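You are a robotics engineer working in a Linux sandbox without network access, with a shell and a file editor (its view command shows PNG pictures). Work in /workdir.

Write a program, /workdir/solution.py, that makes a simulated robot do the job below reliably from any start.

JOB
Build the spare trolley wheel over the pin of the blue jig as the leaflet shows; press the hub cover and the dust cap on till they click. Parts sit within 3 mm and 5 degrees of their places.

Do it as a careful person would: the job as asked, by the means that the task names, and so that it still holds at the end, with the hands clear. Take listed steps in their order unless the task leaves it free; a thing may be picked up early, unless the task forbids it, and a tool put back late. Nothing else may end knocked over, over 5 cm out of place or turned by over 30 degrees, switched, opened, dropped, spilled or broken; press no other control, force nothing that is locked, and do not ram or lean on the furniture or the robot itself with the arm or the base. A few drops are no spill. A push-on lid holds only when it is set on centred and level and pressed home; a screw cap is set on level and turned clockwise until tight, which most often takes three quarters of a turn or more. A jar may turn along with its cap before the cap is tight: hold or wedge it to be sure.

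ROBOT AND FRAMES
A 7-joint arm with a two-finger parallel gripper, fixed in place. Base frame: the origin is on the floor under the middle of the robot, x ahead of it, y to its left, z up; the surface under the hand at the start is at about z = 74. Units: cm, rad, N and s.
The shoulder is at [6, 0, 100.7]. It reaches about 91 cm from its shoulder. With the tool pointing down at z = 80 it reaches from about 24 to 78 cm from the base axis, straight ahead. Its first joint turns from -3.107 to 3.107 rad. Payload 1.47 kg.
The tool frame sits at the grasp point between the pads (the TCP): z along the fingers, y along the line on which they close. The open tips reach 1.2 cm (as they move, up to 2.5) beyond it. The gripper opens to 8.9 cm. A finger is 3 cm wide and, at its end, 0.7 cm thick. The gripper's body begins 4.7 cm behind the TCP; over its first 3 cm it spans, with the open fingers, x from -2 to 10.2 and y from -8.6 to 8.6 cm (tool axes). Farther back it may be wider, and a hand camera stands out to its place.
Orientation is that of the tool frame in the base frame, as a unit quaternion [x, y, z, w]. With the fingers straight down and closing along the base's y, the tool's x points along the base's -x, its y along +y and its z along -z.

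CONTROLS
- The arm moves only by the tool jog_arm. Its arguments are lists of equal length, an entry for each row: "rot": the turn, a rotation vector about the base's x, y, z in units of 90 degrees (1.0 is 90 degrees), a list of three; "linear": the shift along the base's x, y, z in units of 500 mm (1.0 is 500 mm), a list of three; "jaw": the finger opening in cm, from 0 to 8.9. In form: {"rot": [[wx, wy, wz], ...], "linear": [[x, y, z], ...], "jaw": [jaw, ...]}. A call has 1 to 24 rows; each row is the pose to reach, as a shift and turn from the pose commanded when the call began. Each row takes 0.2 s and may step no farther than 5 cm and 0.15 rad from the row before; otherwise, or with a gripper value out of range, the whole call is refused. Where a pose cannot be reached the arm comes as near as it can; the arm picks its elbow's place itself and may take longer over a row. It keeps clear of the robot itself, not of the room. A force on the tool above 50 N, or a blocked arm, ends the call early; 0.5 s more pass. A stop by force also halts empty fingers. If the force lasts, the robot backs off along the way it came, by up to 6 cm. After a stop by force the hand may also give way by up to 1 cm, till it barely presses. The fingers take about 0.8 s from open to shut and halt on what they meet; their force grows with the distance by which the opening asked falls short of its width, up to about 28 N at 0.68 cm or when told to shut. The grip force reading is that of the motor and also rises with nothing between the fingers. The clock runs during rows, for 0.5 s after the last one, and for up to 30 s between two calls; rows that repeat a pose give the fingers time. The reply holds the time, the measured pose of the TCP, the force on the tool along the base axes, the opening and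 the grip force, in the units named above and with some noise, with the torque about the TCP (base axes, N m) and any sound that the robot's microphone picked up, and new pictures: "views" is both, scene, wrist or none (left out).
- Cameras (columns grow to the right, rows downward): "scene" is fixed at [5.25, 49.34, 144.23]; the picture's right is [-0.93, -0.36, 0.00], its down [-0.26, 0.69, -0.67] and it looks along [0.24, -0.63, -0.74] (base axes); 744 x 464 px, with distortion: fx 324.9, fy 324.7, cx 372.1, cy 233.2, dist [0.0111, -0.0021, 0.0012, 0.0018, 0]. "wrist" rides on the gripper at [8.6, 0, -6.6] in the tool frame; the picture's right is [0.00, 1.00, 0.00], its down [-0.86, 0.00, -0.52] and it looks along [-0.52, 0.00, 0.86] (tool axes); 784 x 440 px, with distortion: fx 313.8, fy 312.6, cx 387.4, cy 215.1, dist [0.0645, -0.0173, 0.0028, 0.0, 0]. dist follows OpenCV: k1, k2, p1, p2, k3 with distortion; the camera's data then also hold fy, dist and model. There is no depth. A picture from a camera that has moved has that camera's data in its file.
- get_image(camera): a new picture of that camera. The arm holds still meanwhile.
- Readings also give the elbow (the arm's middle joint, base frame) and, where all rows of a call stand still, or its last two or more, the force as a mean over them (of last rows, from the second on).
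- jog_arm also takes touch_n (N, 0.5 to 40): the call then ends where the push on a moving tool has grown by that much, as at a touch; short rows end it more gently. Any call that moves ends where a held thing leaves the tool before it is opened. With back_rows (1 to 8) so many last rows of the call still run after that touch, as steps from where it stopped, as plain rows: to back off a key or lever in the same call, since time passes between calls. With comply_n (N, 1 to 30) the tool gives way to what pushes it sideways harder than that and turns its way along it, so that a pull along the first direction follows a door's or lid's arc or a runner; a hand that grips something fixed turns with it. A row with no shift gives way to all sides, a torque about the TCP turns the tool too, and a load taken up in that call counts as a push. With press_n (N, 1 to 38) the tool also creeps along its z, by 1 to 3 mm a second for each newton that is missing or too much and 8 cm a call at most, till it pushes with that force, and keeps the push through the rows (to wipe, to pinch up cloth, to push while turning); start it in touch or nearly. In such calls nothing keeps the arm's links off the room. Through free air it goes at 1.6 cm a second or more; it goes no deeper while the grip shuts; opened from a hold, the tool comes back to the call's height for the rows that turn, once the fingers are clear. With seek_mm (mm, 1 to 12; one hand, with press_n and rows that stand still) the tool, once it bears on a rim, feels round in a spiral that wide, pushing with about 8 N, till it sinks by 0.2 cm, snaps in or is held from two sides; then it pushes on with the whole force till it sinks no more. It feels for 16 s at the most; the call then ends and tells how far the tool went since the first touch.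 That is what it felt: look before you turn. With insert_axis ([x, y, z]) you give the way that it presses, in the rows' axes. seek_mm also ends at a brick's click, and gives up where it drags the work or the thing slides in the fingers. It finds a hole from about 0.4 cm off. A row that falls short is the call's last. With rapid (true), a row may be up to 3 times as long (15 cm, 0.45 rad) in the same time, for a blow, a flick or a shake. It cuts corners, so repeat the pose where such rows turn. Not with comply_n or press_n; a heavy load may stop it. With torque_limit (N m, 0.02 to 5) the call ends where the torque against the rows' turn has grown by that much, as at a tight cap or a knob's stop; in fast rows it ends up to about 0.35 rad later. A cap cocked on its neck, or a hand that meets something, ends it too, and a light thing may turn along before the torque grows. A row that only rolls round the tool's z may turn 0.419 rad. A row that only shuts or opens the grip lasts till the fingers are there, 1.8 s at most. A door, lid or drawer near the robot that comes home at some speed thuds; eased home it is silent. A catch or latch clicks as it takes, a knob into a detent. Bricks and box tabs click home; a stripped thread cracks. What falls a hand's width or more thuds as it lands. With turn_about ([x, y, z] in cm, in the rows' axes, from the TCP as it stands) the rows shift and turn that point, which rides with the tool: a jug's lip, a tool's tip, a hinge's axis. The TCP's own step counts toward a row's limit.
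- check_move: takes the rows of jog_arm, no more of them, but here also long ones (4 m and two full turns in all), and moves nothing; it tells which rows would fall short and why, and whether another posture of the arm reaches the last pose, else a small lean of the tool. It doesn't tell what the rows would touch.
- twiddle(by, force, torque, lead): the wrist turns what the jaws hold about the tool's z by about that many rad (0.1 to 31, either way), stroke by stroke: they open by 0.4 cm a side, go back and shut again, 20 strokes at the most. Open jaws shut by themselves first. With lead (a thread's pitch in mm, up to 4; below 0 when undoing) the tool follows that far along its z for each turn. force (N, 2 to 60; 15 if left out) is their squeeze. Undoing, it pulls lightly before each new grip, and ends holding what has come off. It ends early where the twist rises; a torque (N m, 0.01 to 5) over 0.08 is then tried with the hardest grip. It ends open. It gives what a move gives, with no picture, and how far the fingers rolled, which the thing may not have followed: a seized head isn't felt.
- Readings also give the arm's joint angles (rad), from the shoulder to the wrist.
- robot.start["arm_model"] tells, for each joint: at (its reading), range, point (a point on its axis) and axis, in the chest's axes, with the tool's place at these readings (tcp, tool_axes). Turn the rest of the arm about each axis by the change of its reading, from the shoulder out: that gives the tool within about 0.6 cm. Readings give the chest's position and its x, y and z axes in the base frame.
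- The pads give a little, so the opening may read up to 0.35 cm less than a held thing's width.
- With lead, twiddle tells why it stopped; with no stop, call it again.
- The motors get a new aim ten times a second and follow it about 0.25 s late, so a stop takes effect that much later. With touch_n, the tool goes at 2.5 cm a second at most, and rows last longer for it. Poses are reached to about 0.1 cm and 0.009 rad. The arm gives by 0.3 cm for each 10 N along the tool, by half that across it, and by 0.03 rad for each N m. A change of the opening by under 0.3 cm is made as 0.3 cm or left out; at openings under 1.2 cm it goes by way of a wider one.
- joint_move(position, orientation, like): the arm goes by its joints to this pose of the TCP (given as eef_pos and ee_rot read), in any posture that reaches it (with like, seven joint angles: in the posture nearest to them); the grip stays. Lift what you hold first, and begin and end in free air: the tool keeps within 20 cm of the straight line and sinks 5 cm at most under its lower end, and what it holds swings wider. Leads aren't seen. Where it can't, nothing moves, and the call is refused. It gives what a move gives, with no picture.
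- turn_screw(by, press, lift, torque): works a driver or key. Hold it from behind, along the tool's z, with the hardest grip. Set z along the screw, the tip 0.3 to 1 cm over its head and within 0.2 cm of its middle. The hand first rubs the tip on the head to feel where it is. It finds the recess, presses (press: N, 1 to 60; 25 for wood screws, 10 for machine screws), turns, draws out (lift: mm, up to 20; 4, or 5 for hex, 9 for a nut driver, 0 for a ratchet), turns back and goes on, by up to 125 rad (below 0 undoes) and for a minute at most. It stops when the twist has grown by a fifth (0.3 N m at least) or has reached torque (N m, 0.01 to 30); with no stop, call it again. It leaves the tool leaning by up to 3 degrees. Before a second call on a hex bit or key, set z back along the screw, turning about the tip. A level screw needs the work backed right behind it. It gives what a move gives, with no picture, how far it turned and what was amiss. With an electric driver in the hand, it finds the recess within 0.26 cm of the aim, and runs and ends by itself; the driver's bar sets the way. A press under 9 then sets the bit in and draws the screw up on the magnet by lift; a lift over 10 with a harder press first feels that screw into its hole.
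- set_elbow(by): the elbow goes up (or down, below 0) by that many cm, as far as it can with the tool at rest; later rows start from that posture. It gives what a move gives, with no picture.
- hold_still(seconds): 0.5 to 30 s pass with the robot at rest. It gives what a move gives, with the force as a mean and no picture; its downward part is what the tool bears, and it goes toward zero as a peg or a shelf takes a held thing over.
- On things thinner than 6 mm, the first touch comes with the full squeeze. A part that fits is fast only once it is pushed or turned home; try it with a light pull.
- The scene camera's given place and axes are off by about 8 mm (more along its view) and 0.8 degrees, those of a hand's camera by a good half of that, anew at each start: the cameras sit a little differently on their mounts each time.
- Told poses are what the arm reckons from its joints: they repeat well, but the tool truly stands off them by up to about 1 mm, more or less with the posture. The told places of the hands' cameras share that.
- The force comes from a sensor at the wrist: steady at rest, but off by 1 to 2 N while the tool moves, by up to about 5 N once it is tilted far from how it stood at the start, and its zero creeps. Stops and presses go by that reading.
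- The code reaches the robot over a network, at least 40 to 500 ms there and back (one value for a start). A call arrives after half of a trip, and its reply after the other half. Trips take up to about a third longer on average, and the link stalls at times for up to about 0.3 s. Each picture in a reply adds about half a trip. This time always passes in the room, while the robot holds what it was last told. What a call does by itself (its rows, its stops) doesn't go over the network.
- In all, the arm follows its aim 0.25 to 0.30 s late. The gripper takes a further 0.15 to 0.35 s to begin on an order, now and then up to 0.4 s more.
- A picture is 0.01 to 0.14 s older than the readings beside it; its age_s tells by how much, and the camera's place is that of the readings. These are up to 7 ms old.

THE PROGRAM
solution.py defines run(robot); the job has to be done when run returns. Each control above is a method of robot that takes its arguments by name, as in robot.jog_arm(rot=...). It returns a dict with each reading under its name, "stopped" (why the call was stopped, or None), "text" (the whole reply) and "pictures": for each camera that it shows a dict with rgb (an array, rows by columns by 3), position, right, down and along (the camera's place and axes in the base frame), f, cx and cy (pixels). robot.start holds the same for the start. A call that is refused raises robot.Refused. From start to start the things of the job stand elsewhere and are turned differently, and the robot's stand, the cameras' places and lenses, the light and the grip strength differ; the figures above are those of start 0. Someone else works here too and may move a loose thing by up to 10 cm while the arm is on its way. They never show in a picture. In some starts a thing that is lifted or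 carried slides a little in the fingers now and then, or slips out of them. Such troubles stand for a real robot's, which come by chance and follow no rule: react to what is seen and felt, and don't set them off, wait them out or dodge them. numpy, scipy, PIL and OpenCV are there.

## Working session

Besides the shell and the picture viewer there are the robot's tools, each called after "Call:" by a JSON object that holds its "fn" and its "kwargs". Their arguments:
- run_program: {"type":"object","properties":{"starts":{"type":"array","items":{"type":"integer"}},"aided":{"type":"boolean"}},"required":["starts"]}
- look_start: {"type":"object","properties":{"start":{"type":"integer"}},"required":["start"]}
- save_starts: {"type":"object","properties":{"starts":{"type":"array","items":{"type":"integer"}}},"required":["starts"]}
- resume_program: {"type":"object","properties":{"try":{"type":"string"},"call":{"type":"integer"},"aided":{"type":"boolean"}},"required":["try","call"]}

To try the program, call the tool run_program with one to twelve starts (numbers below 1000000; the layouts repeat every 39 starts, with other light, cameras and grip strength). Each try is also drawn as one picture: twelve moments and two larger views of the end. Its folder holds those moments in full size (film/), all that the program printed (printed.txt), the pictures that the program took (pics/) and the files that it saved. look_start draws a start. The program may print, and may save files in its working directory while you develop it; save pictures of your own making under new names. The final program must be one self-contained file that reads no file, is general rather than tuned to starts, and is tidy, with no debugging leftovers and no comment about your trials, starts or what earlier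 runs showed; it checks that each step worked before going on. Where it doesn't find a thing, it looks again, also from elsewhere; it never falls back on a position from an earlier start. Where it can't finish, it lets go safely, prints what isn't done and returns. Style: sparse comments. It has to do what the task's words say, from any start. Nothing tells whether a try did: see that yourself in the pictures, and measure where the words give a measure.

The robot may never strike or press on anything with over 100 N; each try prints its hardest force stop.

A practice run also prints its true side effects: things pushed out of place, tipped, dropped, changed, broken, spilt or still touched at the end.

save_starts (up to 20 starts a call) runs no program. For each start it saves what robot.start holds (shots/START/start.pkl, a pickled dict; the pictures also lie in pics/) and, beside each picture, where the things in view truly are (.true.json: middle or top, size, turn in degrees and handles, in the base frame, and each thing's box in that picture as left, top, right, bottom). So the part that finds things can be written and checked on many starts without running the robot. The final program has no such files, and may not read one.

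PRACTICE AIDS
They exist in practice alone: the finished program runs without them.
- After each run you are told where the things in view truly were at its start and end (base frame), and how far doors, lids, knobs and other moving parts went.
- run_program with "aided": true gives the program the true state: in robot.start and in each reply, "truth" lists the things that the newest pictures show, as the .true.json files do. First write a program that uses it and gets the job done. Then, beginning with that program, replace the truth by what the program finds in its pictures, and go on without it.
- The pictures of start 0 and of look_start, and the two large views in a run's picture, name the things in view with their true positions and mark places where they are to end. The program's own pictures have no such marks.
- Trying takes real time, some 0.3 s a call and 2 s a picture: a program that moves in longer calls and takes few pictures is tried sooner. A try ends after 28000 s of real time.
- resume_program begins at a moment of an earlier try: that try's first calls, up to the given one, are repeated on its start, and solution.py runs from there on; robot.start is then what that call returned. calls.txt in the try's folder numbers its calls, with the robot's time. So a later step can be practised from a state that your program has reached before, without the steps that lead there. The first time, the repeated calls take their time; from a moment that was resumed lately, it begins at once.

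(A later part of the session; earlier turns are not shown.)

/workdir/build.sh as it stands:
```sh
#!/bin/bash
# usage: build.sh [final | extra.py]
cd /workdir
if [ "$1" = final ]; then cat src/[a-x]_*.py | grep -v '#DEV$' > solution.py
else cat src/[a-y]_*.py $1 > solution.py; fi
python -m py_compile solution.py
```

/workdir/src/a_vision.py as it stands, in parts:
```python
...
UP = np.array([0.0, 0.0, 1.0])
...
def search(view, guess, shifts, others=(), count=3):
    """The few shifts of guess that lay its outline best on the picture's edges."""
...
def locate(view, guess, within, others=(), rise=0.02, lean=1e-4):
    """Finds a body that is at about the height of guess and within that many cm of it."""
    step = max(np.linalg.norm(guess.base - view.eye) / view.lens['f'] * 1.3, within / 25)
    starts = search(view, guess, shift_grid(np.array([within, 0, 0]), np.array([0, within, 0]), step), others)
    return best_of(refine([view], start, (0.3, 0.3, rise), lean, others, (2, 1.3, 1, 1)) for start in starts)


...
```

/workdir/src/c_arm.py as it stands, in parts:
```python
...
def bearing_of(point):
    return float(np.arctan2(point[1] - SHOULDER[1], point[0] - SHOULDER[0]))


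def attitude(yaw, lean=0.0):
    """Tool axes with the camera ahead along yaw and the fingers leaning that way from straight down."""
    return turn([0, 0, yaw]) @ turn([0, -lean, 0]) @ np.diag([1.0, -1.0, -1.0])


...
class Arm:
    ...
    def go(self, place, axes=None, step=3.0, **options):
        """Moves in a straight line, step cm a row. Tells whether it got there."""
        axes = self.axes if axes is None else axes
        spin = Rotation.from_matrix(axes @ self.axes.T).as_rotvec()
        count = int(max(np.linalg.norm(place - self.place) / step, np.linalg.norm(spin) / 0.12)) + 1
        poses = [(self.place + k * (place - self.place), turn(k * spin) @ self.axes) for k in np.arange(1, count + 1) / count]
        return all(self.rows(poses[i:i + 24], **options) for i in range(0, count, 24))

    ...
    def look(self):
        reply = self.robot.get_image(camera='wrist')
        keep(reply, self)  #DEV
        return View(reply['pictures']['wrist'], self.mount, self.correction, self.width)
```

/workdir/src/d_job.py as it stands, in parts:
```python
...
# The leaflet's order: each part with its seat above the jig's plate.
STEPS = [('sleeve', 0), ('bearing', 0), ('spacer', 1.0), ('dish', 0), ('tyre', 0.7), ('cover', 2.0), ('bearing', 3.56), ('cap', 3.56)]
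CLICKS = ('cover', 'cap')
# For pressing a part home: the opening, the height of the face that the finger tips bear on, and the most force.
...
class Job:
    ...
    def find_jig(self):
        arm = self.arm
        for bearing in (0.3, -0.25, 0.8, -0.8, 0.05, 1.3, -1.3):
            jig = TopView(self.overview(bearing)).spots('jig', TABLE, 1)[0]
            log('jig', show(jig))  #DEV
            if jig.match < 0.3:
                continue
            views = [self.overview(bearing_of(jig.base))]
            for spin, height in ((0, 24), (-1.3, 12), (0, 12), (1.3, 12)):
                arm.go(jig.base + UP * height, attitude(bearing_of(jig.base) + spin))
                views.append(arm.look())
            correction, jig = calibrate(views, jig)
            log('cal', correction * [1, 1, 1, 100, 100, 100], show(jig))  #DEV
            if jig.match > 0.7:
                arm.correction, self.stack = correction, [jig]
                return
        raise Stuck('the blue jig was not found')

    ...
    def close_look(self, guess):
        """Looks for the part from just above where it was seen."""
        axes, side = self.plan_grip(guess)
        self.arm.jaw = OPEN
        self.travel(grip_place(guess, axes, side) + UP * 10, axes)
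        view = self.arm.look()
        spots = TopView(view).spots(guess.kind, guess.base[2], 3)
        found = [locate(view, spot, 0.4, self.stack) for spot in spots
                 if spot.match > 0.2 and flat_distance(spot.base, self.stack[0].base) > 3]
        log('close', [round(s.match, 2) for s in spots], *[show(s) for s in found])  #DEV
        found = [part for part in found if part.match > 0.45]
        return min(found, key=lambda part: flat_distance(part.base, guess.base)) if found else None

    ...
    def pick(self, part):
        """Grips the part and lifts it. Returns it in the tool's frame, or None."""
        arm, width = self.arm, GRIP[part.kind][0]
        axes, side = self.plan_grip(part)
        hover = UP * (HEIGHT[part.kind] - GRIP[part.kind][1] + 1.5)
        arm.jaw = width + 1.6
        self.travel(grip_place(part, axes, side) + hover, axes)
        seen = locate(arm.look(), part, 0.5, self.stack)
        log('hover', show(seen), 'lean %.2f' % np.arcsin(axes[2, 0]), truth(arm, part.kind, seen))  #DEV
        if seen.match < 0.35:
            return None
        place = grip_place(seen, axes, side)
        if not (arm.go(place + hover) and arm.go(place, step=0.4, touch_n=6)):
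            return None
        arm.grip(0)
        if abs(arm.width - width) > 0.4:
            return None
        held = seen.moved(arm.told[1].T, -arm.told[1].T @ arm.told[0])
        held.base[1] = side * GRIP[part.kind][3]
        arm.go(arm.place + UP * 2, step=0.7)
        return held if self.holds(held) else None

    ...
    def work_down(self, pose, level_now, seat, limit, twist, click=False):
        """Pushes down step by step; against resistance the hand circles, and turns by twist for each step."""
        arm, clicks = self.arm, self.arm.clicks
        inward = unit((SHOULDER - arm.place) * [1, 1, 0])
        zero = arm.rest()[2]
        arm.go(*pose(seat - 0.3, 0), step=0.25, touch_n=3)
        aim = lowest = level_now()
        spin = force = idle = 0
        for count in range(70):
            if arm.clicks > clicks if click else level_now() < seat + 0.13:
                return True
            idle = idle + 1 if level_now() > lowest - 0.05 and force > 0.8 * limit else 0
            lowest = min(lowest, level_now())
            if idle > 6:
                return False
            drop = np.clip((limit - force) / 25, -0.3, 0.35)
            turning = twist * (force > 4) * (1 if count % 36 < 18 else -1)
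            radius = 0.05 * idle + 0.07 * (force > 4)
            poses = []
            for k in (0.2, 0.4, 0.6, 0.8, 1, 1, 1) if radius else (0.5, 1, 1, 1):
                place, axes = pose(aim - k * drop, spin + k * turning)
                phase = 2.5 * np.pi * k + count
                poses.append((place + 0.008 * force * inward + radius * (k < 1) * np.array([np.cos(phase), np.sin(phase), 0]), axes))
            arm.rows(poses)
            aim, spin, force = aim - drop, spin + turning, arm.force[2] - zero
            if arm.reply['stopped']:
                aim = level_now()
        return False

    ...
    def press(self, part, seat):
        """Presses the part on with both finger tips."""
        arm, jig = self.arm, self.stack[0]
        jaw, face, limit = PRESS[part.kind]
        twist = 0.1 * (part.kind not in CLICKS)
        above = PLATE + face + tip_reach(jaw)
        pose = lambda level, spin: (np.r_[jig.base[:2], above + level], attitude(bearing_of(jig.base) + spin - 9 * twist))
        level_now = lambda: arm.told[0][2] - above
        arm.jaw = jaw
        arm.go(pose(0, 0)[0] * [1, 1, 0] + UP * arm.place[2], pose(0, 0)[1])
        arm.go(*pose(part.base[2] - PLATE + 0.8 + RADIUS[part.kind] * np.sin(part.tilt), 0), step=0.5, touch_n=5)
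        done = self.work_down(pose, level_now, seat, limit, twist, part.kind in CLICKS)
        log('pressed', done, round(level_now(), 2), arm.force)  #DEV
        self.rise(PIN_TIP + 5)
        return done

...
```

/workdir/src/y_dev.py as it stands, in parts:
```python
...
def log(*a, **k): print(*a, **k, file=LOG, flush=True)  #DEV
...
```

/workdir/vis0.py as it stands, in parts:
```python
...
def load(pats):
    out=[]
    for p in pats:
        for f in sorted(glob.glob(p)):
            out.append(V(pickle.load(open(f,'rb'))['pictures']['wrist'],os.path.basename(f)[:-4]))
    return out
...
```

```bash
cd /workdir && python - <<'E'
import pickle,glob
last={}
for f in sorted(glob.glob('runs/016_start0/v*.pkl')):
    d=pickle.load(open(f,'rb'))
    for t in d['truth']:
        if abs(t['centre'][0]-60.5)<.5 and abs(t['centre'][1]-21)<.5: last[(t['name'],round(t['centre'][2]/3))]=(f[-7:-4],t['centre'],t['size'],t['foot_top_z'],t['tilt'])
for k,v in last.items(): print(k,v)
E
awk '/STEP bearing 0/{n++} n==2' runs/016_start0/log.txt | grep -A32 '^inspect' | head -36 | cut -c1-110; cp solution.py sol_v1.py
```

```text
('axle sleeve', 26) ('047', [60.5, 21.1, 77.7], [1.2, 1.2, 5.1], [75.2, 80.3], 0)
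('ball bearing', 27) ('041', [60.4, 21.1, 80.6], [3.2, 3.2, 1.0], [80.1, 81.1], 0)
('ball bearing', 25) ('047', [60.5, 21.0, 75.7], [3.2, 3.2, 1.0], [75.2, 76.2], 0)
('spacer tube', 26) ('047', [60.5, 21.1, 77.5], [1.8, 1.8, 2.6], [76.2, 78.8], 0)
('hub dish', 26) ('047', [60.5, 21.1, 76.7], [9.9, 9.9, 3.0], [75.2, 78.2], 0)
('wheel tyre', 26) ('047', [60.6, 21.2, 77.1], [12.5, 12.5, 2.5], [75.9, 78.4], 0)
('hub cover', 26) ('047', [60.5, 21.1, 78.5], [9.9, 9.9, 2.6], [77.2, 79.9], 0)
('ball bearing', 26) ('047', [60.5, 21.1, 79.4], [3.2, 3.2, 1.0], [78.8, 79.9], 0)
('dust cap', 27) ('047', [60.5, 21.1, 79.6], [5.1, 5.1, 1.3], [78.9, 80.2], 0)
inspect bearing [60.56 21.11 80.22] ax [-0.   0.1] m 0.89 level 5.02 ('TRUE', ([60.4, 21.1, 80.6], 0, -152.0))
    245 373.7 [60.5  21.   86.99] F [ 0.4  0.4 -0.1] w 1.68
    246 375.4 [60.51 21.   84.47] F [0.  0.1 0.2] w 1.68
    247 376.6 [60.53 21.01 84.51] F [0.1  0.11 0.1 ] w 1.68
    248 378.5 [60.54 21.03 83.6 ] F [0.4 0.4 0.4] w 1.68 stopped in row 6: the force on the tool changed by as
    249 380.0 [60.65 21.03 83.58] F [-1.12 -0.01  4.76] w 1.72
    250 382.1 [60.68 21.01 83.43] F [-1.   -0.07  7.53] w 1.72
    251 384.2 [60.69 21.06 83.42] F [-3.04 -0.98 13.48] w 1.72
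    252 386.4 [60.71 21.06 83.33] F [-3.17 -1.04 16.98] w 1.72
    253 388.5 [60.7  21.1  83.31] F [-5.65 -1.93 22.28] w 1.76
    254 390.6 [60.69 21.11 83.29] F [-8.29 -2.66 26.79] w 1.76
    255 392.8 [60.68 21.09 82.95] F [-7.21 -2.24 25.9 ] w 1.76
    256 394.9 [60.69 21.11 82.65] F [-9.83 -3.69 28.69] w 1.76
    257 397.0 [60.68 21.11 82.35] F [-7.84 -2.   27.82] w 1.72
pressed True 3.65 [-7.84 -2.   27.82]
    258 398.6 [60.42 20.97 86.01] F [ 0.4  0.2 -0.5] w 1.68
    259 400.2 [60.57 21.03 87.  ] F [ 0.  -0.2 -0.2] w 8.88
  picture 42
inspect bearing [60.58 21.06 78.97] ax [0.2 0.1] m 0.86 level 3.77 ('TRUE', ([60.5, 21.0, 79.4], 0, -107.0))
STEP cap 0
    261 402.6 [67.67 10.51 87.  ] F [0.2 0.4 0.1] w 8.88
    262 403.6 [67.61 10.46 86.44] F [ 0.1  0.1 -0.2] w 8.88
  picture 43
close [0.73, 0.03, 0.03] cap [67.67 10.63 74.  ] ax [0. 0.] m 0.74
    264 405.4 [67.68 10.51 86.96] F [-0.1  0.1  0.1] w 6.68
    265 406.3 [67.64 10.62 86.98] F [-0.2  0.   0.1] w 6.68
    266 407.7 [67.68 10.66 79.12] F [-0.1  0.2  0.1] w 6.68
  picture 44
hover cap [67.62 10.65 74.02] ax [ 0. -0.] m 0.64 lean 0.00 ('TRUE', ([67.5, 10.7, 74.6], 0, 67.0))
    268 408.9 [67.63 10.67 79.09] F [ 0.2  0.5 -0.1] w 6.68
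    269 411.0 [67.62 10.62 76.45] F [ 0.2  0.2 -0.2] w 6.68
    270 413.1 [67.63 10.63 76.49] F [ 0.24  0.1  -0.3 ] w 5.0
    271 414.4 [67.57 10.63 78.5 ] F [ 0.  -0.1 -0.1] w 5.0
    272 415.7 [67.56 10.64 85.51] F [ 0.1 -0.1 -0.6] w 5.0
    273 417.4 [57.24 19.71 85.45] F [ 0.2  0.5 -0.2] w 5.0
  picture 45
```

View /workdir/runs/016_start0/film.png

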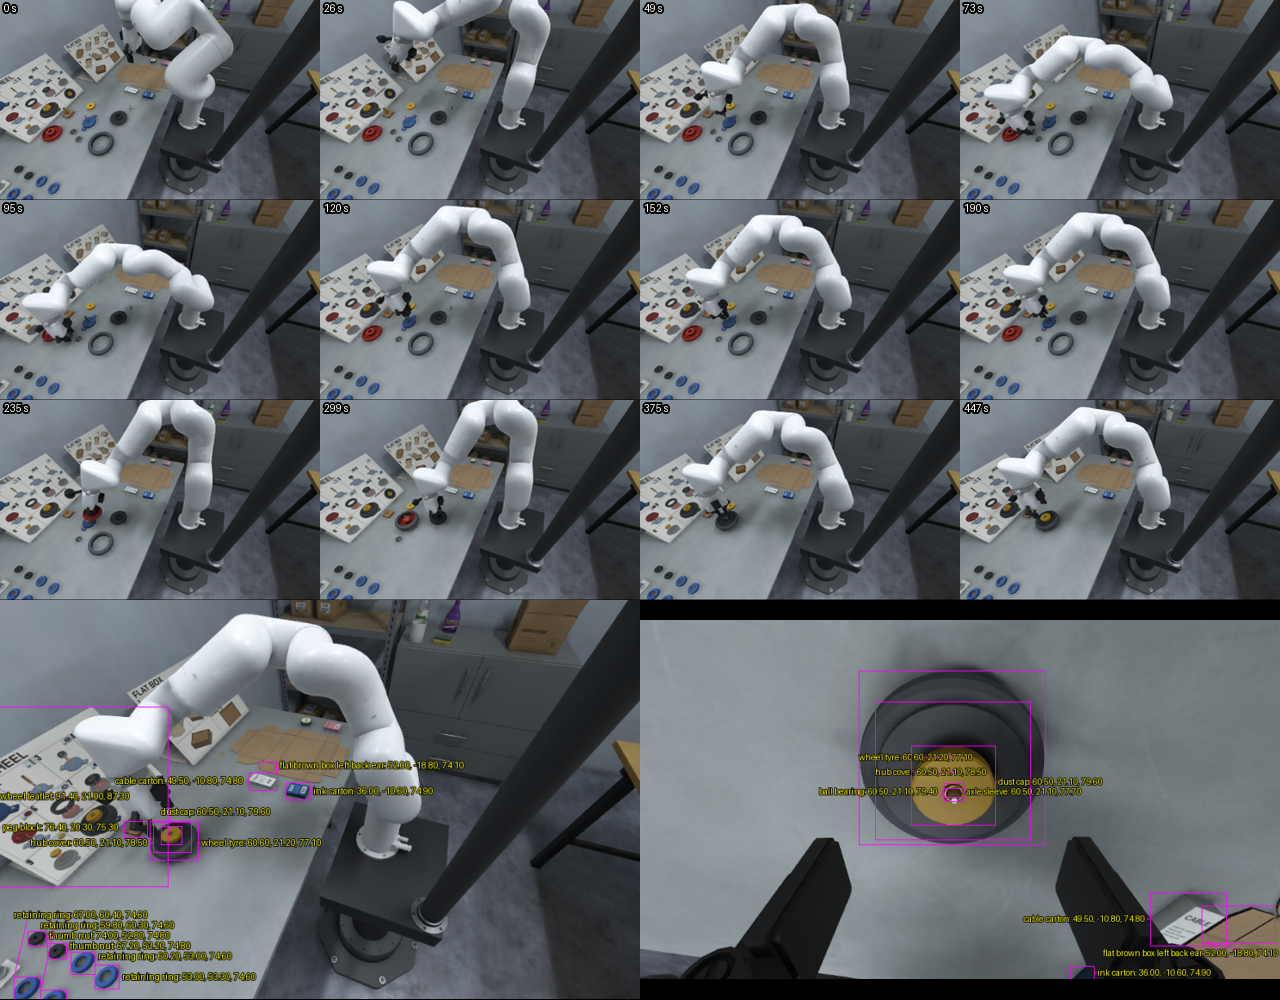

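```bash
cd /workdir && python - <<'E'
p='src/d_job.py'; s=open(p).read()
s=s.replace('''            for spin, height in ((0, 24), (-1.3, 12), (0, 12), (1.3, 12)):
                arm.go(jig.base + UP * height, attitude(bearing_of(jig.base) + spin))
''','''            for spin, offset in CALIBRATION:
                axes = attitude(bearing_of(jig.base) + spin)
                arm.go(jig.base + axes @ offset, axes)
''')
s=s.replace("CLICKS = (","# Views of the jig for the camera's calibration: the tool's turn, and its place from the jig in its own axes.\nCALIBRATION = [(0, (0, 0, -24)), (0, (-7, 0, -11)), (-1.3, (0, 0, -11)), (0, (-2, 10, -11)), (0, (-2, -10, -11)),\n               (1.3, (0, 0, -11)), (0, (4, 0, -11))]\nCLICKS = (")
s=s.replace("('cover', 2.0), ('bearing', 3.56), ('cap', 3.56)","('cover', 2.03), ('bearing', 3.61), ('cap', 3.65)")
s=s.replace("0.008 * force * inward","0.015 * force * inward").replace("spin - 9 * twist","spin - 5 * twist").replace("1 if count % 36 < 18 else -1","1 if count % 28 < 14 else -1")
s=s.replace("locate(view, spot, 0.4, self.stack)","locate(view, spot, 0.4, self.stack, 0.05)").replace("part.match > 0.45]","part.match > 0.38]")
s=s.replace("locate(arm.look(), part, 0.5, self.stack)","locate(arm.look(), part, 0.5, self.stack, 0.05)")
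open(p,'w').write(s)
E
./build.sh
cat > sm.py <<'E'
import sys,re,glob,pickle,numpy as np
SEAT={'axle sleeve':[75.2],'ball bearing':[75.2,78.82],'spacer tube':[76.2],'hub dish':[75.2],'wheel tyre':[75.9],'hub cover':[77.23],'dust cap':[78.85]}
for d in sorted(glob.glob(f'runs/{sys.argv[1]}_*')):
    L=open(d+'/log.txt').read().split('\n'); out=[]
    for l in L:
        if l.startswith('cal'): out.append(re.sub(' +',' ',l.split('jig')[0]))
        if l.startswith('STEP'): out.append('\n  '+l[5:]+':')
        if l.startswith('hover'): out.append('L'+re.search(r'lean (\S+)',l)[1])
        if 'left the tool' in l and out and not out[-1].startswith(('insp','press','snap')): out.append('LEFT@z'+re.search(r'\[ *\S+ +\S+ +([\d.]+)',l)[1])
        if l.startswith('sight'):
            v=[np.array(x.split(),float) for x in re.findall(r'\[([-\d. ]+)\]',l)]; m=re.findall(r'm (\d\.\d+)',l)
            out.append(f'slid{(v[2]-v[0]).round(1)} tip{np.linalg.norm(v[3]-v[1]):.0f} m{m[1]}'.replace('-0.','-.').replace(' 0.',' .').replace('  ',' '))
            t=re.search(r"TRUE', \(\[(.*?)\], (\d+)",l)
            if t: out.append(f'err{(v[4]-np.array(eval(t[1]))).round(2)}/{t[2]}'.replace('-0.','-.').replace(' 0.',' .').replace('  ',' '))
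        if l.startswith(('lowered','worked')): out.append(l.replace(' to ','')[:1]+l.split()[-1])
        if l.startswith('pressed'): out.append('press'+l.split()[1][0]+l.split()[2]+'/'+re.search(r'([\d.]+) *\]',l)[1])
        if l.startswith('inspect'): out.append('insp'+re.search(r'level (\S+)',l)[1]+'m'+re.search(r' m (\S+)',l)[1])
        if 'heard' in l: out.append(l.split('heard: ')[1][:20])
        if l.startswith('NOTE'): out.append(l[5:])
        if 'out of reach' in l: out.append('REACH')
    print(d,' '.join(out)); print('  ',open(d+'/printed.txt').read()[-300:].strip())
E
python sm.py 016
```

```text
runs/016_start0 cal [-0.05 0.51 0.23 -0.21 1.18 0.45]  
  sleeve 0: L0.25 slid[-.1 -. -. ] tip0 m0.60 err[0.09 .03 . ]/1 l0.01 insp-0.06m0.75 
  bearing 0: L0.00 LEFT@z85.58 
  bearing 1: L0.00 LEFT@z79.29 
  bearing 2: L0.00 slid[-. -.  .1] tip1 m0.88 err[0.13 .01 .11]/0 l5.05 insp4.94m0.80 pressT-0.01/4.93 insp0.06m0.76 
  spacer 0: L0.00 slid[-. -. .] tip0 m0.70 err[ .  -.01 .02]/0 l4.96 w1.02 insp1.08m0.59 
  dish 0: L0.35 slid[ . -. .] tip0 m0.79 err[0.07 .  .14]/0 l0.14 insp0.11m0.78 
  tyre 0: L0.00 slid[ .  . -.1] tip0 m0.34 err[ .18 -.06 .04]/0 l0.89 insp0.56m0.33 
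  cover 0: L0.00 slid[0.1 . .2] tip0 m0.62 err[0.15 .06 .16]/0 l2.35 insp2.3m0.65 snap pressT2.03/13.44 insp2.2m0.70 
  bearing 0: L0.00 slid[0. . .1] tip0 m0.85 err[0.1 .05 .15]/0 l5.01 insp5.02m0.89 pressT3.65/27.82 insp3.77m0.86 
  cap 0: L0.00 slid[0. . .1] tip1 m0.69 err[0.19 .09 .15]/0 l3.98 insp3.95m0.84 snap pressT3.61/13.8 insp3.7m0.68
   
```

Call:
{"fn": "run_program", "kwargs": {"starts": [41,45,58,59], "aided": true}}

```text
start 41: the program ran to its end; ended at 431 s after 290 calls; force stops 0; side effects: none; picture: runs/017_start41/film.png
truly, at the start (base frame, cm): axle sleeve middle [81.0, -7.6, 77.7], turned -107.0 degrees; ball bearing middle [83.6, -18.4, 74.5], turned 119.0 degrees; spacer tube middle [70.8, -2.5, 75.3], turned -50.0 degrees; hub dish middle [70.1, 20.5, 75.5], turned -12.0 degrees; wheel tyre middle [55.2, 24.1, 75.2], turned -176.0 degrees; ball bearing middle [76.6, 1.0, 74.5], turned -26.0 degrees; hub cover middle [56.1, -2.4, 75.3], turned 136.0 degrees; dust cap middle [50.2, 11.8, 74.6], turned 67.0 degrees; ink carton middle [41.0, -25.6, 74.9], turned -86.0 degrees; flat brown box left front ear middle [38.6, -33.8, 74.1], turned to -0.0 degrees (shut 90.0, open 0.0); flat brown box left side middle [47.8, -33.8, 74.1], turned to 0.0 degrees (shut 90.0, open 0.0); cable carton middle [54.5, -25.8, 74.8], turned -93.0 degrees; flat brown box left back ear middle [57.0, -33.8, 74.1], turned to 0.0 degrees (shut 90.0, open 0.0); flat brown box front wall middle [38.7, -46.0, 74.1], turned to -0.0 degrees (shut 90.0, open 0.0); flat brown box wall top middle [35.8, -46.0, 74.1], turned to -0.0 degrees (shut 90.0, open 0.0); flat brown box inner wall middle [33.0, -46.0, 74.1], turned to -0.0 degrees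 (shut 90.0, open 0.0)
truly, at the end (base frame, cm): axle sleeve middle [65.5, 6.0, 77.7], turned -37.0 degrees; wheel tyre middle [65.4, 6.0, 77.1], turned 176.0 degrees; hub cover middle [65.4, 6.0, 78.5], turned 162.0 degrees; dust cap middle [65.4, 6.0, 79.6], turned 58.0 degrees; peg block middle [81.0, -7.6, 75.3], turned -107.0 degrees; wheel leaflet middle [96.3, 7.7, 87.3], turned -90.0 degrees; retaining ring middle [65.2, 38.0, 74.6], turned 90.0 degrees; thumb nut middle [72.2, 38.2, 74.8], turned 90.0 degrees; retaining ring middle [58.0, 38.3, 74.6], turned 90.0 degrees; cable carton middle [54.5, -25.8, 74.8], turned -93.0 degrees; thumb nut middle [79.0, 37.8, 74.8], turned 90.0 degrees; retaining ring middle [64.8, 45.3, 74.6], turned 90.0 degrees; retaining ring middle [72.0, 45.4, 74.6], turned 90.0 degrees; ink carton middle [41.0, -25.6, 74.9], turned -86.0 degrees; retaining ring middle [57.5, 45.5, 74.6], turned 90.0 degrees; flat brown box left back ear middle [57.0, -33.8, 74.1], turned to 0.0 degrees (shut 90.0, open 0.0)
truly, parts that move: flat brown box left front ear turns from 90 (shut) to 0 (open) degrees: -0 at the start, -0 to -0 on the way, -0 at the end; flat brown box left side turns from 90 (shut) to 0 (open) degrees: 0 at the start, 0 to 0 on the way, 0 at the end; flat brown box left back ear turns from 90 (shut) to 0 (open) degrees: 0 at the start, 0 to 0 on the way, 0 at the end; flat brown box front wall turns from 90 (shut) to 0 (open) degrees: -0 at the start, -0 to -0 on the way, -0 at the end; flat brown box wall top turns from 90 (shut) to 0 (open) degrees: -0 at the start, -0 to -0 on the way, -0 at the end; flat brown box inner wall turns from 90 (shut) to 0 (open) degrees: -0 at the start, -0 to -0 on the way,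 -0 at the end; flat brown box left lid wing turns from 90 (shut) to 0 (open) degrees: 0 at the start, 0 to 0 on the way, 0 at the end; flat brown box lid flap turns from 90 (shut) to 0 (open) degrees: 0 at the start, 0 to 0 on the way, 0 at the end

start 45: the program ran to its end; ended at 402 s after 269 calls; force stops 0; side effects: none; picture: runs/017_start45/film.png
truly, at the start (base frame, cm): axle sleeve middle [73.2, 7.0, 77.7], turned -103.0 degrees; ball bearing middle [72.5, 15.8, 74.5], turned 7.0 degrees; spacer tube middle [82.6, -8.2, 75.3], turned 43.0 degrees; hub dish middle [72.2, 27.5, 75.5], turned -87.0 degrees; wheel tyre middle [42.1, 26.4, 75.2], turned -158.0 degrees; ball bearing middle [56.5, 41.8, 74.5], turned -95.0 degrees; hub cover middle [45.3, 2.6, 75.3], turned 148.0 degrees; dust cap middle [58.5, 2.3, 74.6], turned -18.0 degrees; ink carton middle [36.0, -15.6, 74.9], turned -86.0 degrees; flat brown box left side middle [42.8, -23.8, 74.1], turned to 0.0 degrees (shut 90.0, open 0.0); cable carton middle [49.5, -15.8, 74.8], turned -93.0 degrees; flat brown box left front ear middle [33.6, -23.8, 74.1], turned to -0.0 degrees (shut 90.0, open 0.0); flat brown box left back ear middle [52.0, -23.9, 74.1], turned to 0.0 degrees (shut 90.0, open 0.0); flat brown box middle [42.8, -36.0, 74.1], turned -90.0 degrees; flat brown box front wall middle [33.7, -36.0, 74.1], turned to -0.0 degrees (shut 90.0, open 0.0); flat brown box wall top middle [30.8, -36.0, 74.1], turned to -0.0 degrees (shut 90.0, open 0.0)
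truly, at the end (base frame, cm): axle sleeve middle [60.5, 16.0, 77.8], turned -77.0 degrees; wheel tyre middle [60.5, 16.0, 77.1], turned -174.0 degrees; hub cover middle [60.5, 16.0, 78.5], turned 165.0 degrees; dust cap middle [60.5, 16.0, 79.6], turned -5.0 degrees; peg block middle [73.2, 7.0, 75.3], turned -103.0 degrees; wheel leaflet middle [91.4, 16.0, 87.3], turned -90.0 degrees; retaining ring middle [60.2, 48.0, 74.6], turned 90.0 degrees; thumb nut middle [67.2, 48.2, 74.8], turned 90.0 degrees; retaining ring middle [53.0, 48.3, 74.6], turned 90.0 degrees; cable carton middle [49.5, -15.8, 74.8], turned -93.0 degrees; retaining ring middle [59.8, 55.3, 74.6], turned 90.0 degrees; ink carton middle [36.0, -15.6, 74.9], turned -86.0 degrees; retaining ring middle [67.0, 55.4, 74.6], turned 90.0 degrees; retaining ring middle [52.5, 55.5, 74.6], turned 90.0 degrees; flat brown box left back ear middle [52.0, -23.9, 74.1], turned to 0.0 degrees (shut 90.0, open 0.0); flat brown box left lid wing middle [61.0, -24.9, 74.1], turned to 0.0 degrees (shut 90.0, open 0.0)
truly, parts that move: flat brown box left side turns from 90 (shut) to 0 (open) degrees: 0 at the start, 0 to 0 on the way, 0 at the end; flat brown box left front ear turns from 90 (shut) to 0 (open) degrees: -0 at the start, -0 to -0 on the way, -0 at the end; flat brown box left back ear turns from 90 (shut) to 0 (open) degrees: 0 at the start, 0 to 0 on the way, 0 at the end; flat brown box front wall turns from 90 (shut) to 0 (open) degrees: -0 at the start, -0 to -0 on the way, -0 at the end; flat brown box wall top turns from 90 (shut) to 0 (open) degrees: -0 at the start, -0 to -0 on the way, -0 at the end; flat brown box left lid wing turns from 90 (shut) to 0 (open) degrees: 0 at the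 start, 0 to 0 on the way, 0 at the end; flat brown box lid flap turns from 90 (shut) to 0 (open) degrees: 0 at the start, 0 to 0 on the way, 0 at the end; flat brown box lid turns from 90 (shut) to 0 (open) degrees: -0 at the start, -0 to -0 on the way, -0 at the end

start 58: the program ran to its end; ended at 376 s after 246 calls; force stops 0; side effects: none; picture: runs/017_start58/film.png
truly, at the start (base frame, cm): axle sleeve middle [76.5, 8.2, 77.7], turned -96.0 degrees; ball bearing middle [77.9, 44.6, 74.5], turned 11.0 degrees; spacer tube middle [70.5, 20.5, 75.3], turned 19.0 degrees; hub dish middle [72.0, 34.1, 75.5], turned 81.0 degrees; wheel tyre middle [47.6, 42.2, 75.2], turned -12.0 degrees; ball bearing middle [59.3, 19.0, 74.5], turned -125.0 degrees; hub cover middle [53.0, 4.0, 75.3], turned 134.0 degrees; dust cap middle [66.0, 2.9, 74.6], turned 165.0 degrees; retaining ring middle [58.0, 53.3, 74.6], turned 90.0 degrees; retaining ring middle [65.2, 53.0, 74.6], turned 90.0 degrees; retaining ring middle [57.5, 60.5, 74.6], turned 90.0 degrees; thumb nut middle [72.2, 53.2, 74.8], turned 90.0 degrees
truly, at the end (base frame, cm): axle sleeve middle [65.5, 21.0, 77.7], turned -67.0 degrees; wheel tyre middle [65.5, 21.0, 77.1], turned -37.0 degrees; hub cover middle [65.4, 21.0, 78.5], turned 152.0 degrees; dust cap middle [65.4, 21.0, 79.6], turned -172.0 degrees; peg block middle [76.5, 8.2, 75.3], turned -96.0 degrees; wheel leaflet middle [95.7, 20.3, 87.3], turned -93.0 degrees; retaining ring middle [65.2, 53.0, 74.6], turned 90.0 degrees; thumb nut middle [72.2, 53.2, 74.8], turned 90.0 degrees; retaining ring middle [58.0, 53.3, 74.6], turned 90.0 degrees; cable carton middle [54.5, -10.8, 74.8], turned -93.0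 degrees; thumb nut middle [79.0, 52.8, 74.8], turned 90.0 degrees; retaining ring middle [64.8, 60.3, 74.6], turned 90.0 degrees; ink carton middle [41.0, -10.6, 74.9], turned -86.0 degrees; retaining ring middle [72.0, 60.4, 74.6], turned 90.0 degrees; retaining ring middle [57.5, 60.5, 74.6], turned 90.0 degrees; flat brown box left back ear middle [57.0, -18.8, 74.1], turned to 0.0 degrees (shut 90.0, open 0.0)
truly, parts that move: flat brown box left back ear turns from 90 (shut) to 0 (open) degrees: 0 at the start, 0 to 0 on the way, 0 at the end; flat brown box left lid wing turns from 90 (shut) to 0 (open) degrees: 0 at the start, 0 to 0 on the way, 0 at the end; flat brown box left side turns from 90 (shut) to 0 (open) degrees: 0 at the start, 0 to 0 on the way, 0 at the end; flat brown box lid flap turns from 90 (shut) to 0 (open) degrees: 0 at the start, 0 to 0 on the way, 0 at the end; flat brown box back wall turns from 90 (shut) to 0 (open) degrees: -0 at the start, -0 to -0 on the way, -0 at the end; flat brown box left front ear turns from 90 (shut) to 0 (open) degrees: -0 at the start, -0 to -0 on the way, -0 at the end; flat brown box lid turns from 90 (shut) to 0 (open) degrees: -0 at the start, -0 to -0 on the way, -0 at the end

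start 59: the program ran to its end; ended at 404 s after 227 calls; force stops 0; side effects: none; picture: runs/017_start59/film.png
truly, at the start (base frame, cm): axle sleeve middle [62.6, -51.7, 77.7], turned -171.0 degrees; ball bearing middle [38.2, -48.5, 74.5], turned 122.0 degrees; spacer tube middle [57.6, -41.7, 75.3], turned -142.0 degrees; hub dish middle [71.8, -19.9, 75.5], turned -84.0 degrees; wheel tyre middle [50.9, -27.3, 75.2], turned -17.0 degrees; ball bearing middle [52.2, -45.6, 74.5], turned 162.0 degrees; hub cover middle [34.1, -35.5, 75.3], turned 42.0 degrees; dust cap middle [45.2, -61.7, 74.6], turned -114.0 degrees; ink carton middle [18.0, -40.0, 74.9], turned -131.0 degrees; flat brown box left front ear middle [10.4, -44.1, 74.1], turned to -0.0 degrees (shut 90.0, open 0.0); flat brown box left side middle [17.0, -50.7, 74.1], turned to 0.0 degrees (shut 90.0, open 0.0); flat brown box front wall middle [1.9, -52.8, 74.1], turned to -0.0 degrees (shut 90.0, open 0.0); flat brown box wall top middle [-0.1, -50.8, 74.1], turned to -0.0 degrees (shut 90.0, open 0.0); cable carton middle [27.4, -49.7, 74.8], turned -138.0 degrees; flat brown box inner wall middle [-2.1, -48.8, 74.1], turned to -0.0 degrees (shut 90.0, open 0.0); flat brown box middle [8.4, -59.3, 74.1], turned -135.0 degrees
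truly, at the end (base frame, cm): axle sleeve middle [57.7, -35.0, 77.7], turned -158.0 degrees; ball bearing middle [38.2, -48.5, 74.5], turned 122.0 degrees; spacer tube middle [57.7, -35.0, 77.5], turned -95.0 degrees; hub dish middle [57.7, -35.1, 76.7], turned -92.0 degrees; wheel tyre middle [51.5, -30.3, 77.1], turned -47.0 degrees; hub cover middle [34.1, -35.5, 75.3], turned 42.0 degrees; dust cap middle [45.2, -61.7, 74.6], turned -114.0 degrees; peg block middle [62.6, -51.7, 75.3], turned -171.0 degrees; retaining ring middle [75.2, -6.9, 74.6], turned 45.0 degrees; retaining ring middle [80.0, -12.2, 74.6], turned 45.0 degrees; thumb nut middle [85.1, -17.0, 74.8], turned 45.0 degrees; thumb nut middle [89.7, -22.1, 74.8], turned 45.0 degrees; retaining ring middle [79.9, -1.4, 74.6], turned 45.0 degrees; retaining ring middle [84.9, -6.7, 74.6], turned 45.0 degrees; cable carton middle [27.4, -49.7, 74.8], turned -138.0 degrees; wheel leaflet middle [75.2, -60.6, 87.3], turned -136.0 degrees
truly, parts that move: flat brown box left front ear turns from 90 (shut) to 0 (open) degrees: -0 at the start, -0 to -0 on the way, -0 at the end; flat brown box left side turns from 90 (shut) to 0 (open) degrees: 0 at the start, 0 to 0 on the way, 0 at the end; flat brown box front wall turns from 90 (shut) to 0 (open) degrees: -0 at the start, -0 to -0 on the way, -0 at the end; flat brown box wall top turns from 90 (shut) to 0 (open) degrees: -0 at the start, -0 to -0 on the way, -0 at the end; flat brown box inner wall turns from 90 (shut) to 0 (open) degrees: -0 at the start, -0 to -0 on the way, -0 at the end; flat brown box left lid wing turns from 90 (shut) to 0 (open) degrees: 0 at the start, 0 to 0 on the way, 0 at the end; flat brown box left back ear turns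 from 90 (shut) to 0 (open) degrees: 0 at the start, 0 to 0 on the way, 0 at the end; flat brown box lid turns from 90 (shut) to 0 (open) degrees: -0 at the start, -0 to -0 on the way, -0 at the end
Not done: the tyre was not found
```

```bash
cd /workdir && python sm.py 017
```

```text
runs/017_start41 cal [ 0.28 -0.16 -0.4 0.64 -0.35 -0.05]  
  sleeve 0: L0.30 slid[-.1 -.1 . ] tip1 m0.55 err[-.07 -.02 .03]/0 l0.04 insp-0.01m0.59 
  bearing 0: L0.45 slid[-. -. -.] tip1 m0.61 err[-.08 .01 -.04]/0 l4.93 insp4.92m0.51 pressT0.03/1.5 insp0.04m0.48 
  spacer 0: L0.00 slid[-.1 -. -. ] tip1 m0.44 err[-.09 .  -.07]/0 l4.92 w0.94 insp0.79m0.46 
  dish 0: L0.05 slid[-. -.  .1] tip0 m0.61 err[-.13 .  .02]/0 l0.01 insp-0.06m0.56 
  tyre 0: L0.00 slid[-.1 .1 . ] tip0 m0.54 err[-.01 -.04 .02]/0 l0.76 insp0.66m0.55 
  cover 0: L0.00 slid[-. -. .] tip1 m0.46 err[-.08 -.03 .01]/0 l2.21 insp1.93m0.33 snap pressT1.96/22.71 insp2.1m0.36 
  bearing 0: L0.15 slid[-. -. .] tip1 m0.67 err[-.04 -.05 -.03]/0 l4.45 insp4.51m0.50 pressT3.62/22.61 insp3.87m0.55 
  cap 0: L0.00 slid[-.1 -. -.1] tip0 m0.47 err[-.05 -.02 -.03]/0 l3.81 insp3.96m0.85 snap pressT3.59/23.02 insp3.84m0.85
   
runs/017_start45 cal [-0.16 -0.03 -1.49 -0.47 0.12 -0.24]  
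  sleeve 0: L0.05 slid[-.2 -. -.2] tip0 m0.71 err[-.12 -.04 -.22]/0 l4.95 w0.03 insp0.01m0.72 
  bearing 0: L0.10 slid[-. -. -.] tip0 m0.85 err[ .06 -.08 -.08]/0 l4.85 insp4.86m0.74 pressT0.0/0.22 insp-0.01m0.69 
  spacer 0: L0.35 slid[-. . -.] tip0 m0.66 err[ .  .01 -.07]/1 l1.0 insp0.94m0.53 
  dish 0: L0.20 slid[-. . .] tip0 m0.70 err[ .08 .01 -.02]/0 l0.13 insp-0.04m0.73 
  tyre 0: L0.00 slid[ .  .1 -. ] tip0 m0.61 err[0.05 .02 .03]/0 l0.76 insp0.7m0.62 
  cover 0: L0.00 slid[-. -. -.] tip0 m0.59 err[0.09 .03 .01]/0 l2.19 insp2.07m0.58 snap pressT2.0/26.49 insp2.08m0.61 
  bearing 0: L0.00 slid[-.1 -.  .1] tip0 m0.78 err[-.02 -.08 -.02]/0 l4.91 insp4.91m0.73 pressT3.64/17.59 insp3.62m0.73 
  cap 0: L0.00 slid[-.1 -.  .1] tip1 m0.63 err[ .09 -.02 . ]/0 l3.82 insp3.83m0.84 snap pressT3.65/14.06 insp3.73m0.86
   
runs/017_start58 cal [ 0.14 0.11 -0.09 0.05 -0.04 -0.2 ]  
  sleeve 0: L0.15 slid[-. -. -.] tip1 m0.65 err[-.12 -.03 .03]/0 l-0.01 insp-0.04m0.71 
  bearing 0: L0.15 slid[ . -. -.] tip0 m0.76 err[-.09 -.04 -.06]/0 l-0.01 insp-0.01m0.60 
  spacer 0: L0.05 slid[ . -. -.1] tip1 m0.71 err[-.1 -.05 -.01]/0 l1.02 insp0.93m0.62 
  dish 0: L0.30 slid[0.1 . . ] tip0 m0.69 err[-.07 .  .01]/0 l0.09 insp0.06m0.69 
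  tyre 0: L0.00 LEFT@z86.89 
  tyre 1: L0.00 slid[-.1 .1 -. ] tip0 m0.56 err[ .  -.05 .08]/0 l0.79 insp0.75m0.61 
  cover 0: L0.00 slid[ . -. -.] tip0 m0.54 err[-.02 -.04 .01]/0 l2.19 insp2.16m0.50 snap pressT1.5/23.39 insp2.16m0.53 
  bearing 0: L0.70 slid[0.1 . . ] tip0 m0.68 err[-.07 -.02 .02]/0 l4.92 insp4.99m0.68 pressT3.66/15.38 insp3.78m0.61 
  cap 0: L0.00 slid[ .1 -. -. ] tip1 m0.62 err[ .01 -.04 .07]/0 l4.44 insp3.94m0.85 snap pressT3.65/17.82 insp3.79m0.81
   
runs/017_start59 REACH REACH REACH REACH REACH cal [-0.06 -0.13 -0.46 0.06 -0.22 -0.57]  REACH 
  sleeve 0: L0.35 slid[0. . .1] tip0 m0.72 err[0.07 .04 .06]/0 l0.06 insp-0.04m0.73 
  bearing 0: L0.00 slid[-. . -.] tip0 m0.82 err[0.03 .06 .07]/0 l4.95 insp4.93m0.76 pressT0.06/29.78 insp-0.1m0.70 
  spacer 0: L0.00 slid[-.  . -.1] tip0 m0.71 err[-.05 .09 -.06]/0 l5.02 w0.93 insp0.9m0.42 
  dish 0: L0.10 slid[ . . -.] tip0 m0.72 err[0.02 .04 .1 ]/0 l0.64 insp0.36m0.44 pressF0.46/35.92 insp0.11m0.40 
  tyre 0: L0.00 slid[-.5 .3 . ] tip18 m0.16 err[ .17 -.52 .99]/19 l8.64 slid[-1.1 .8 -1.3] tip33 m0.11 err[ .9 -.66 -1.76]/47 LEFT@z87.51 l0.66 
  tyre 1:
   Not done: the tyre was not found
```

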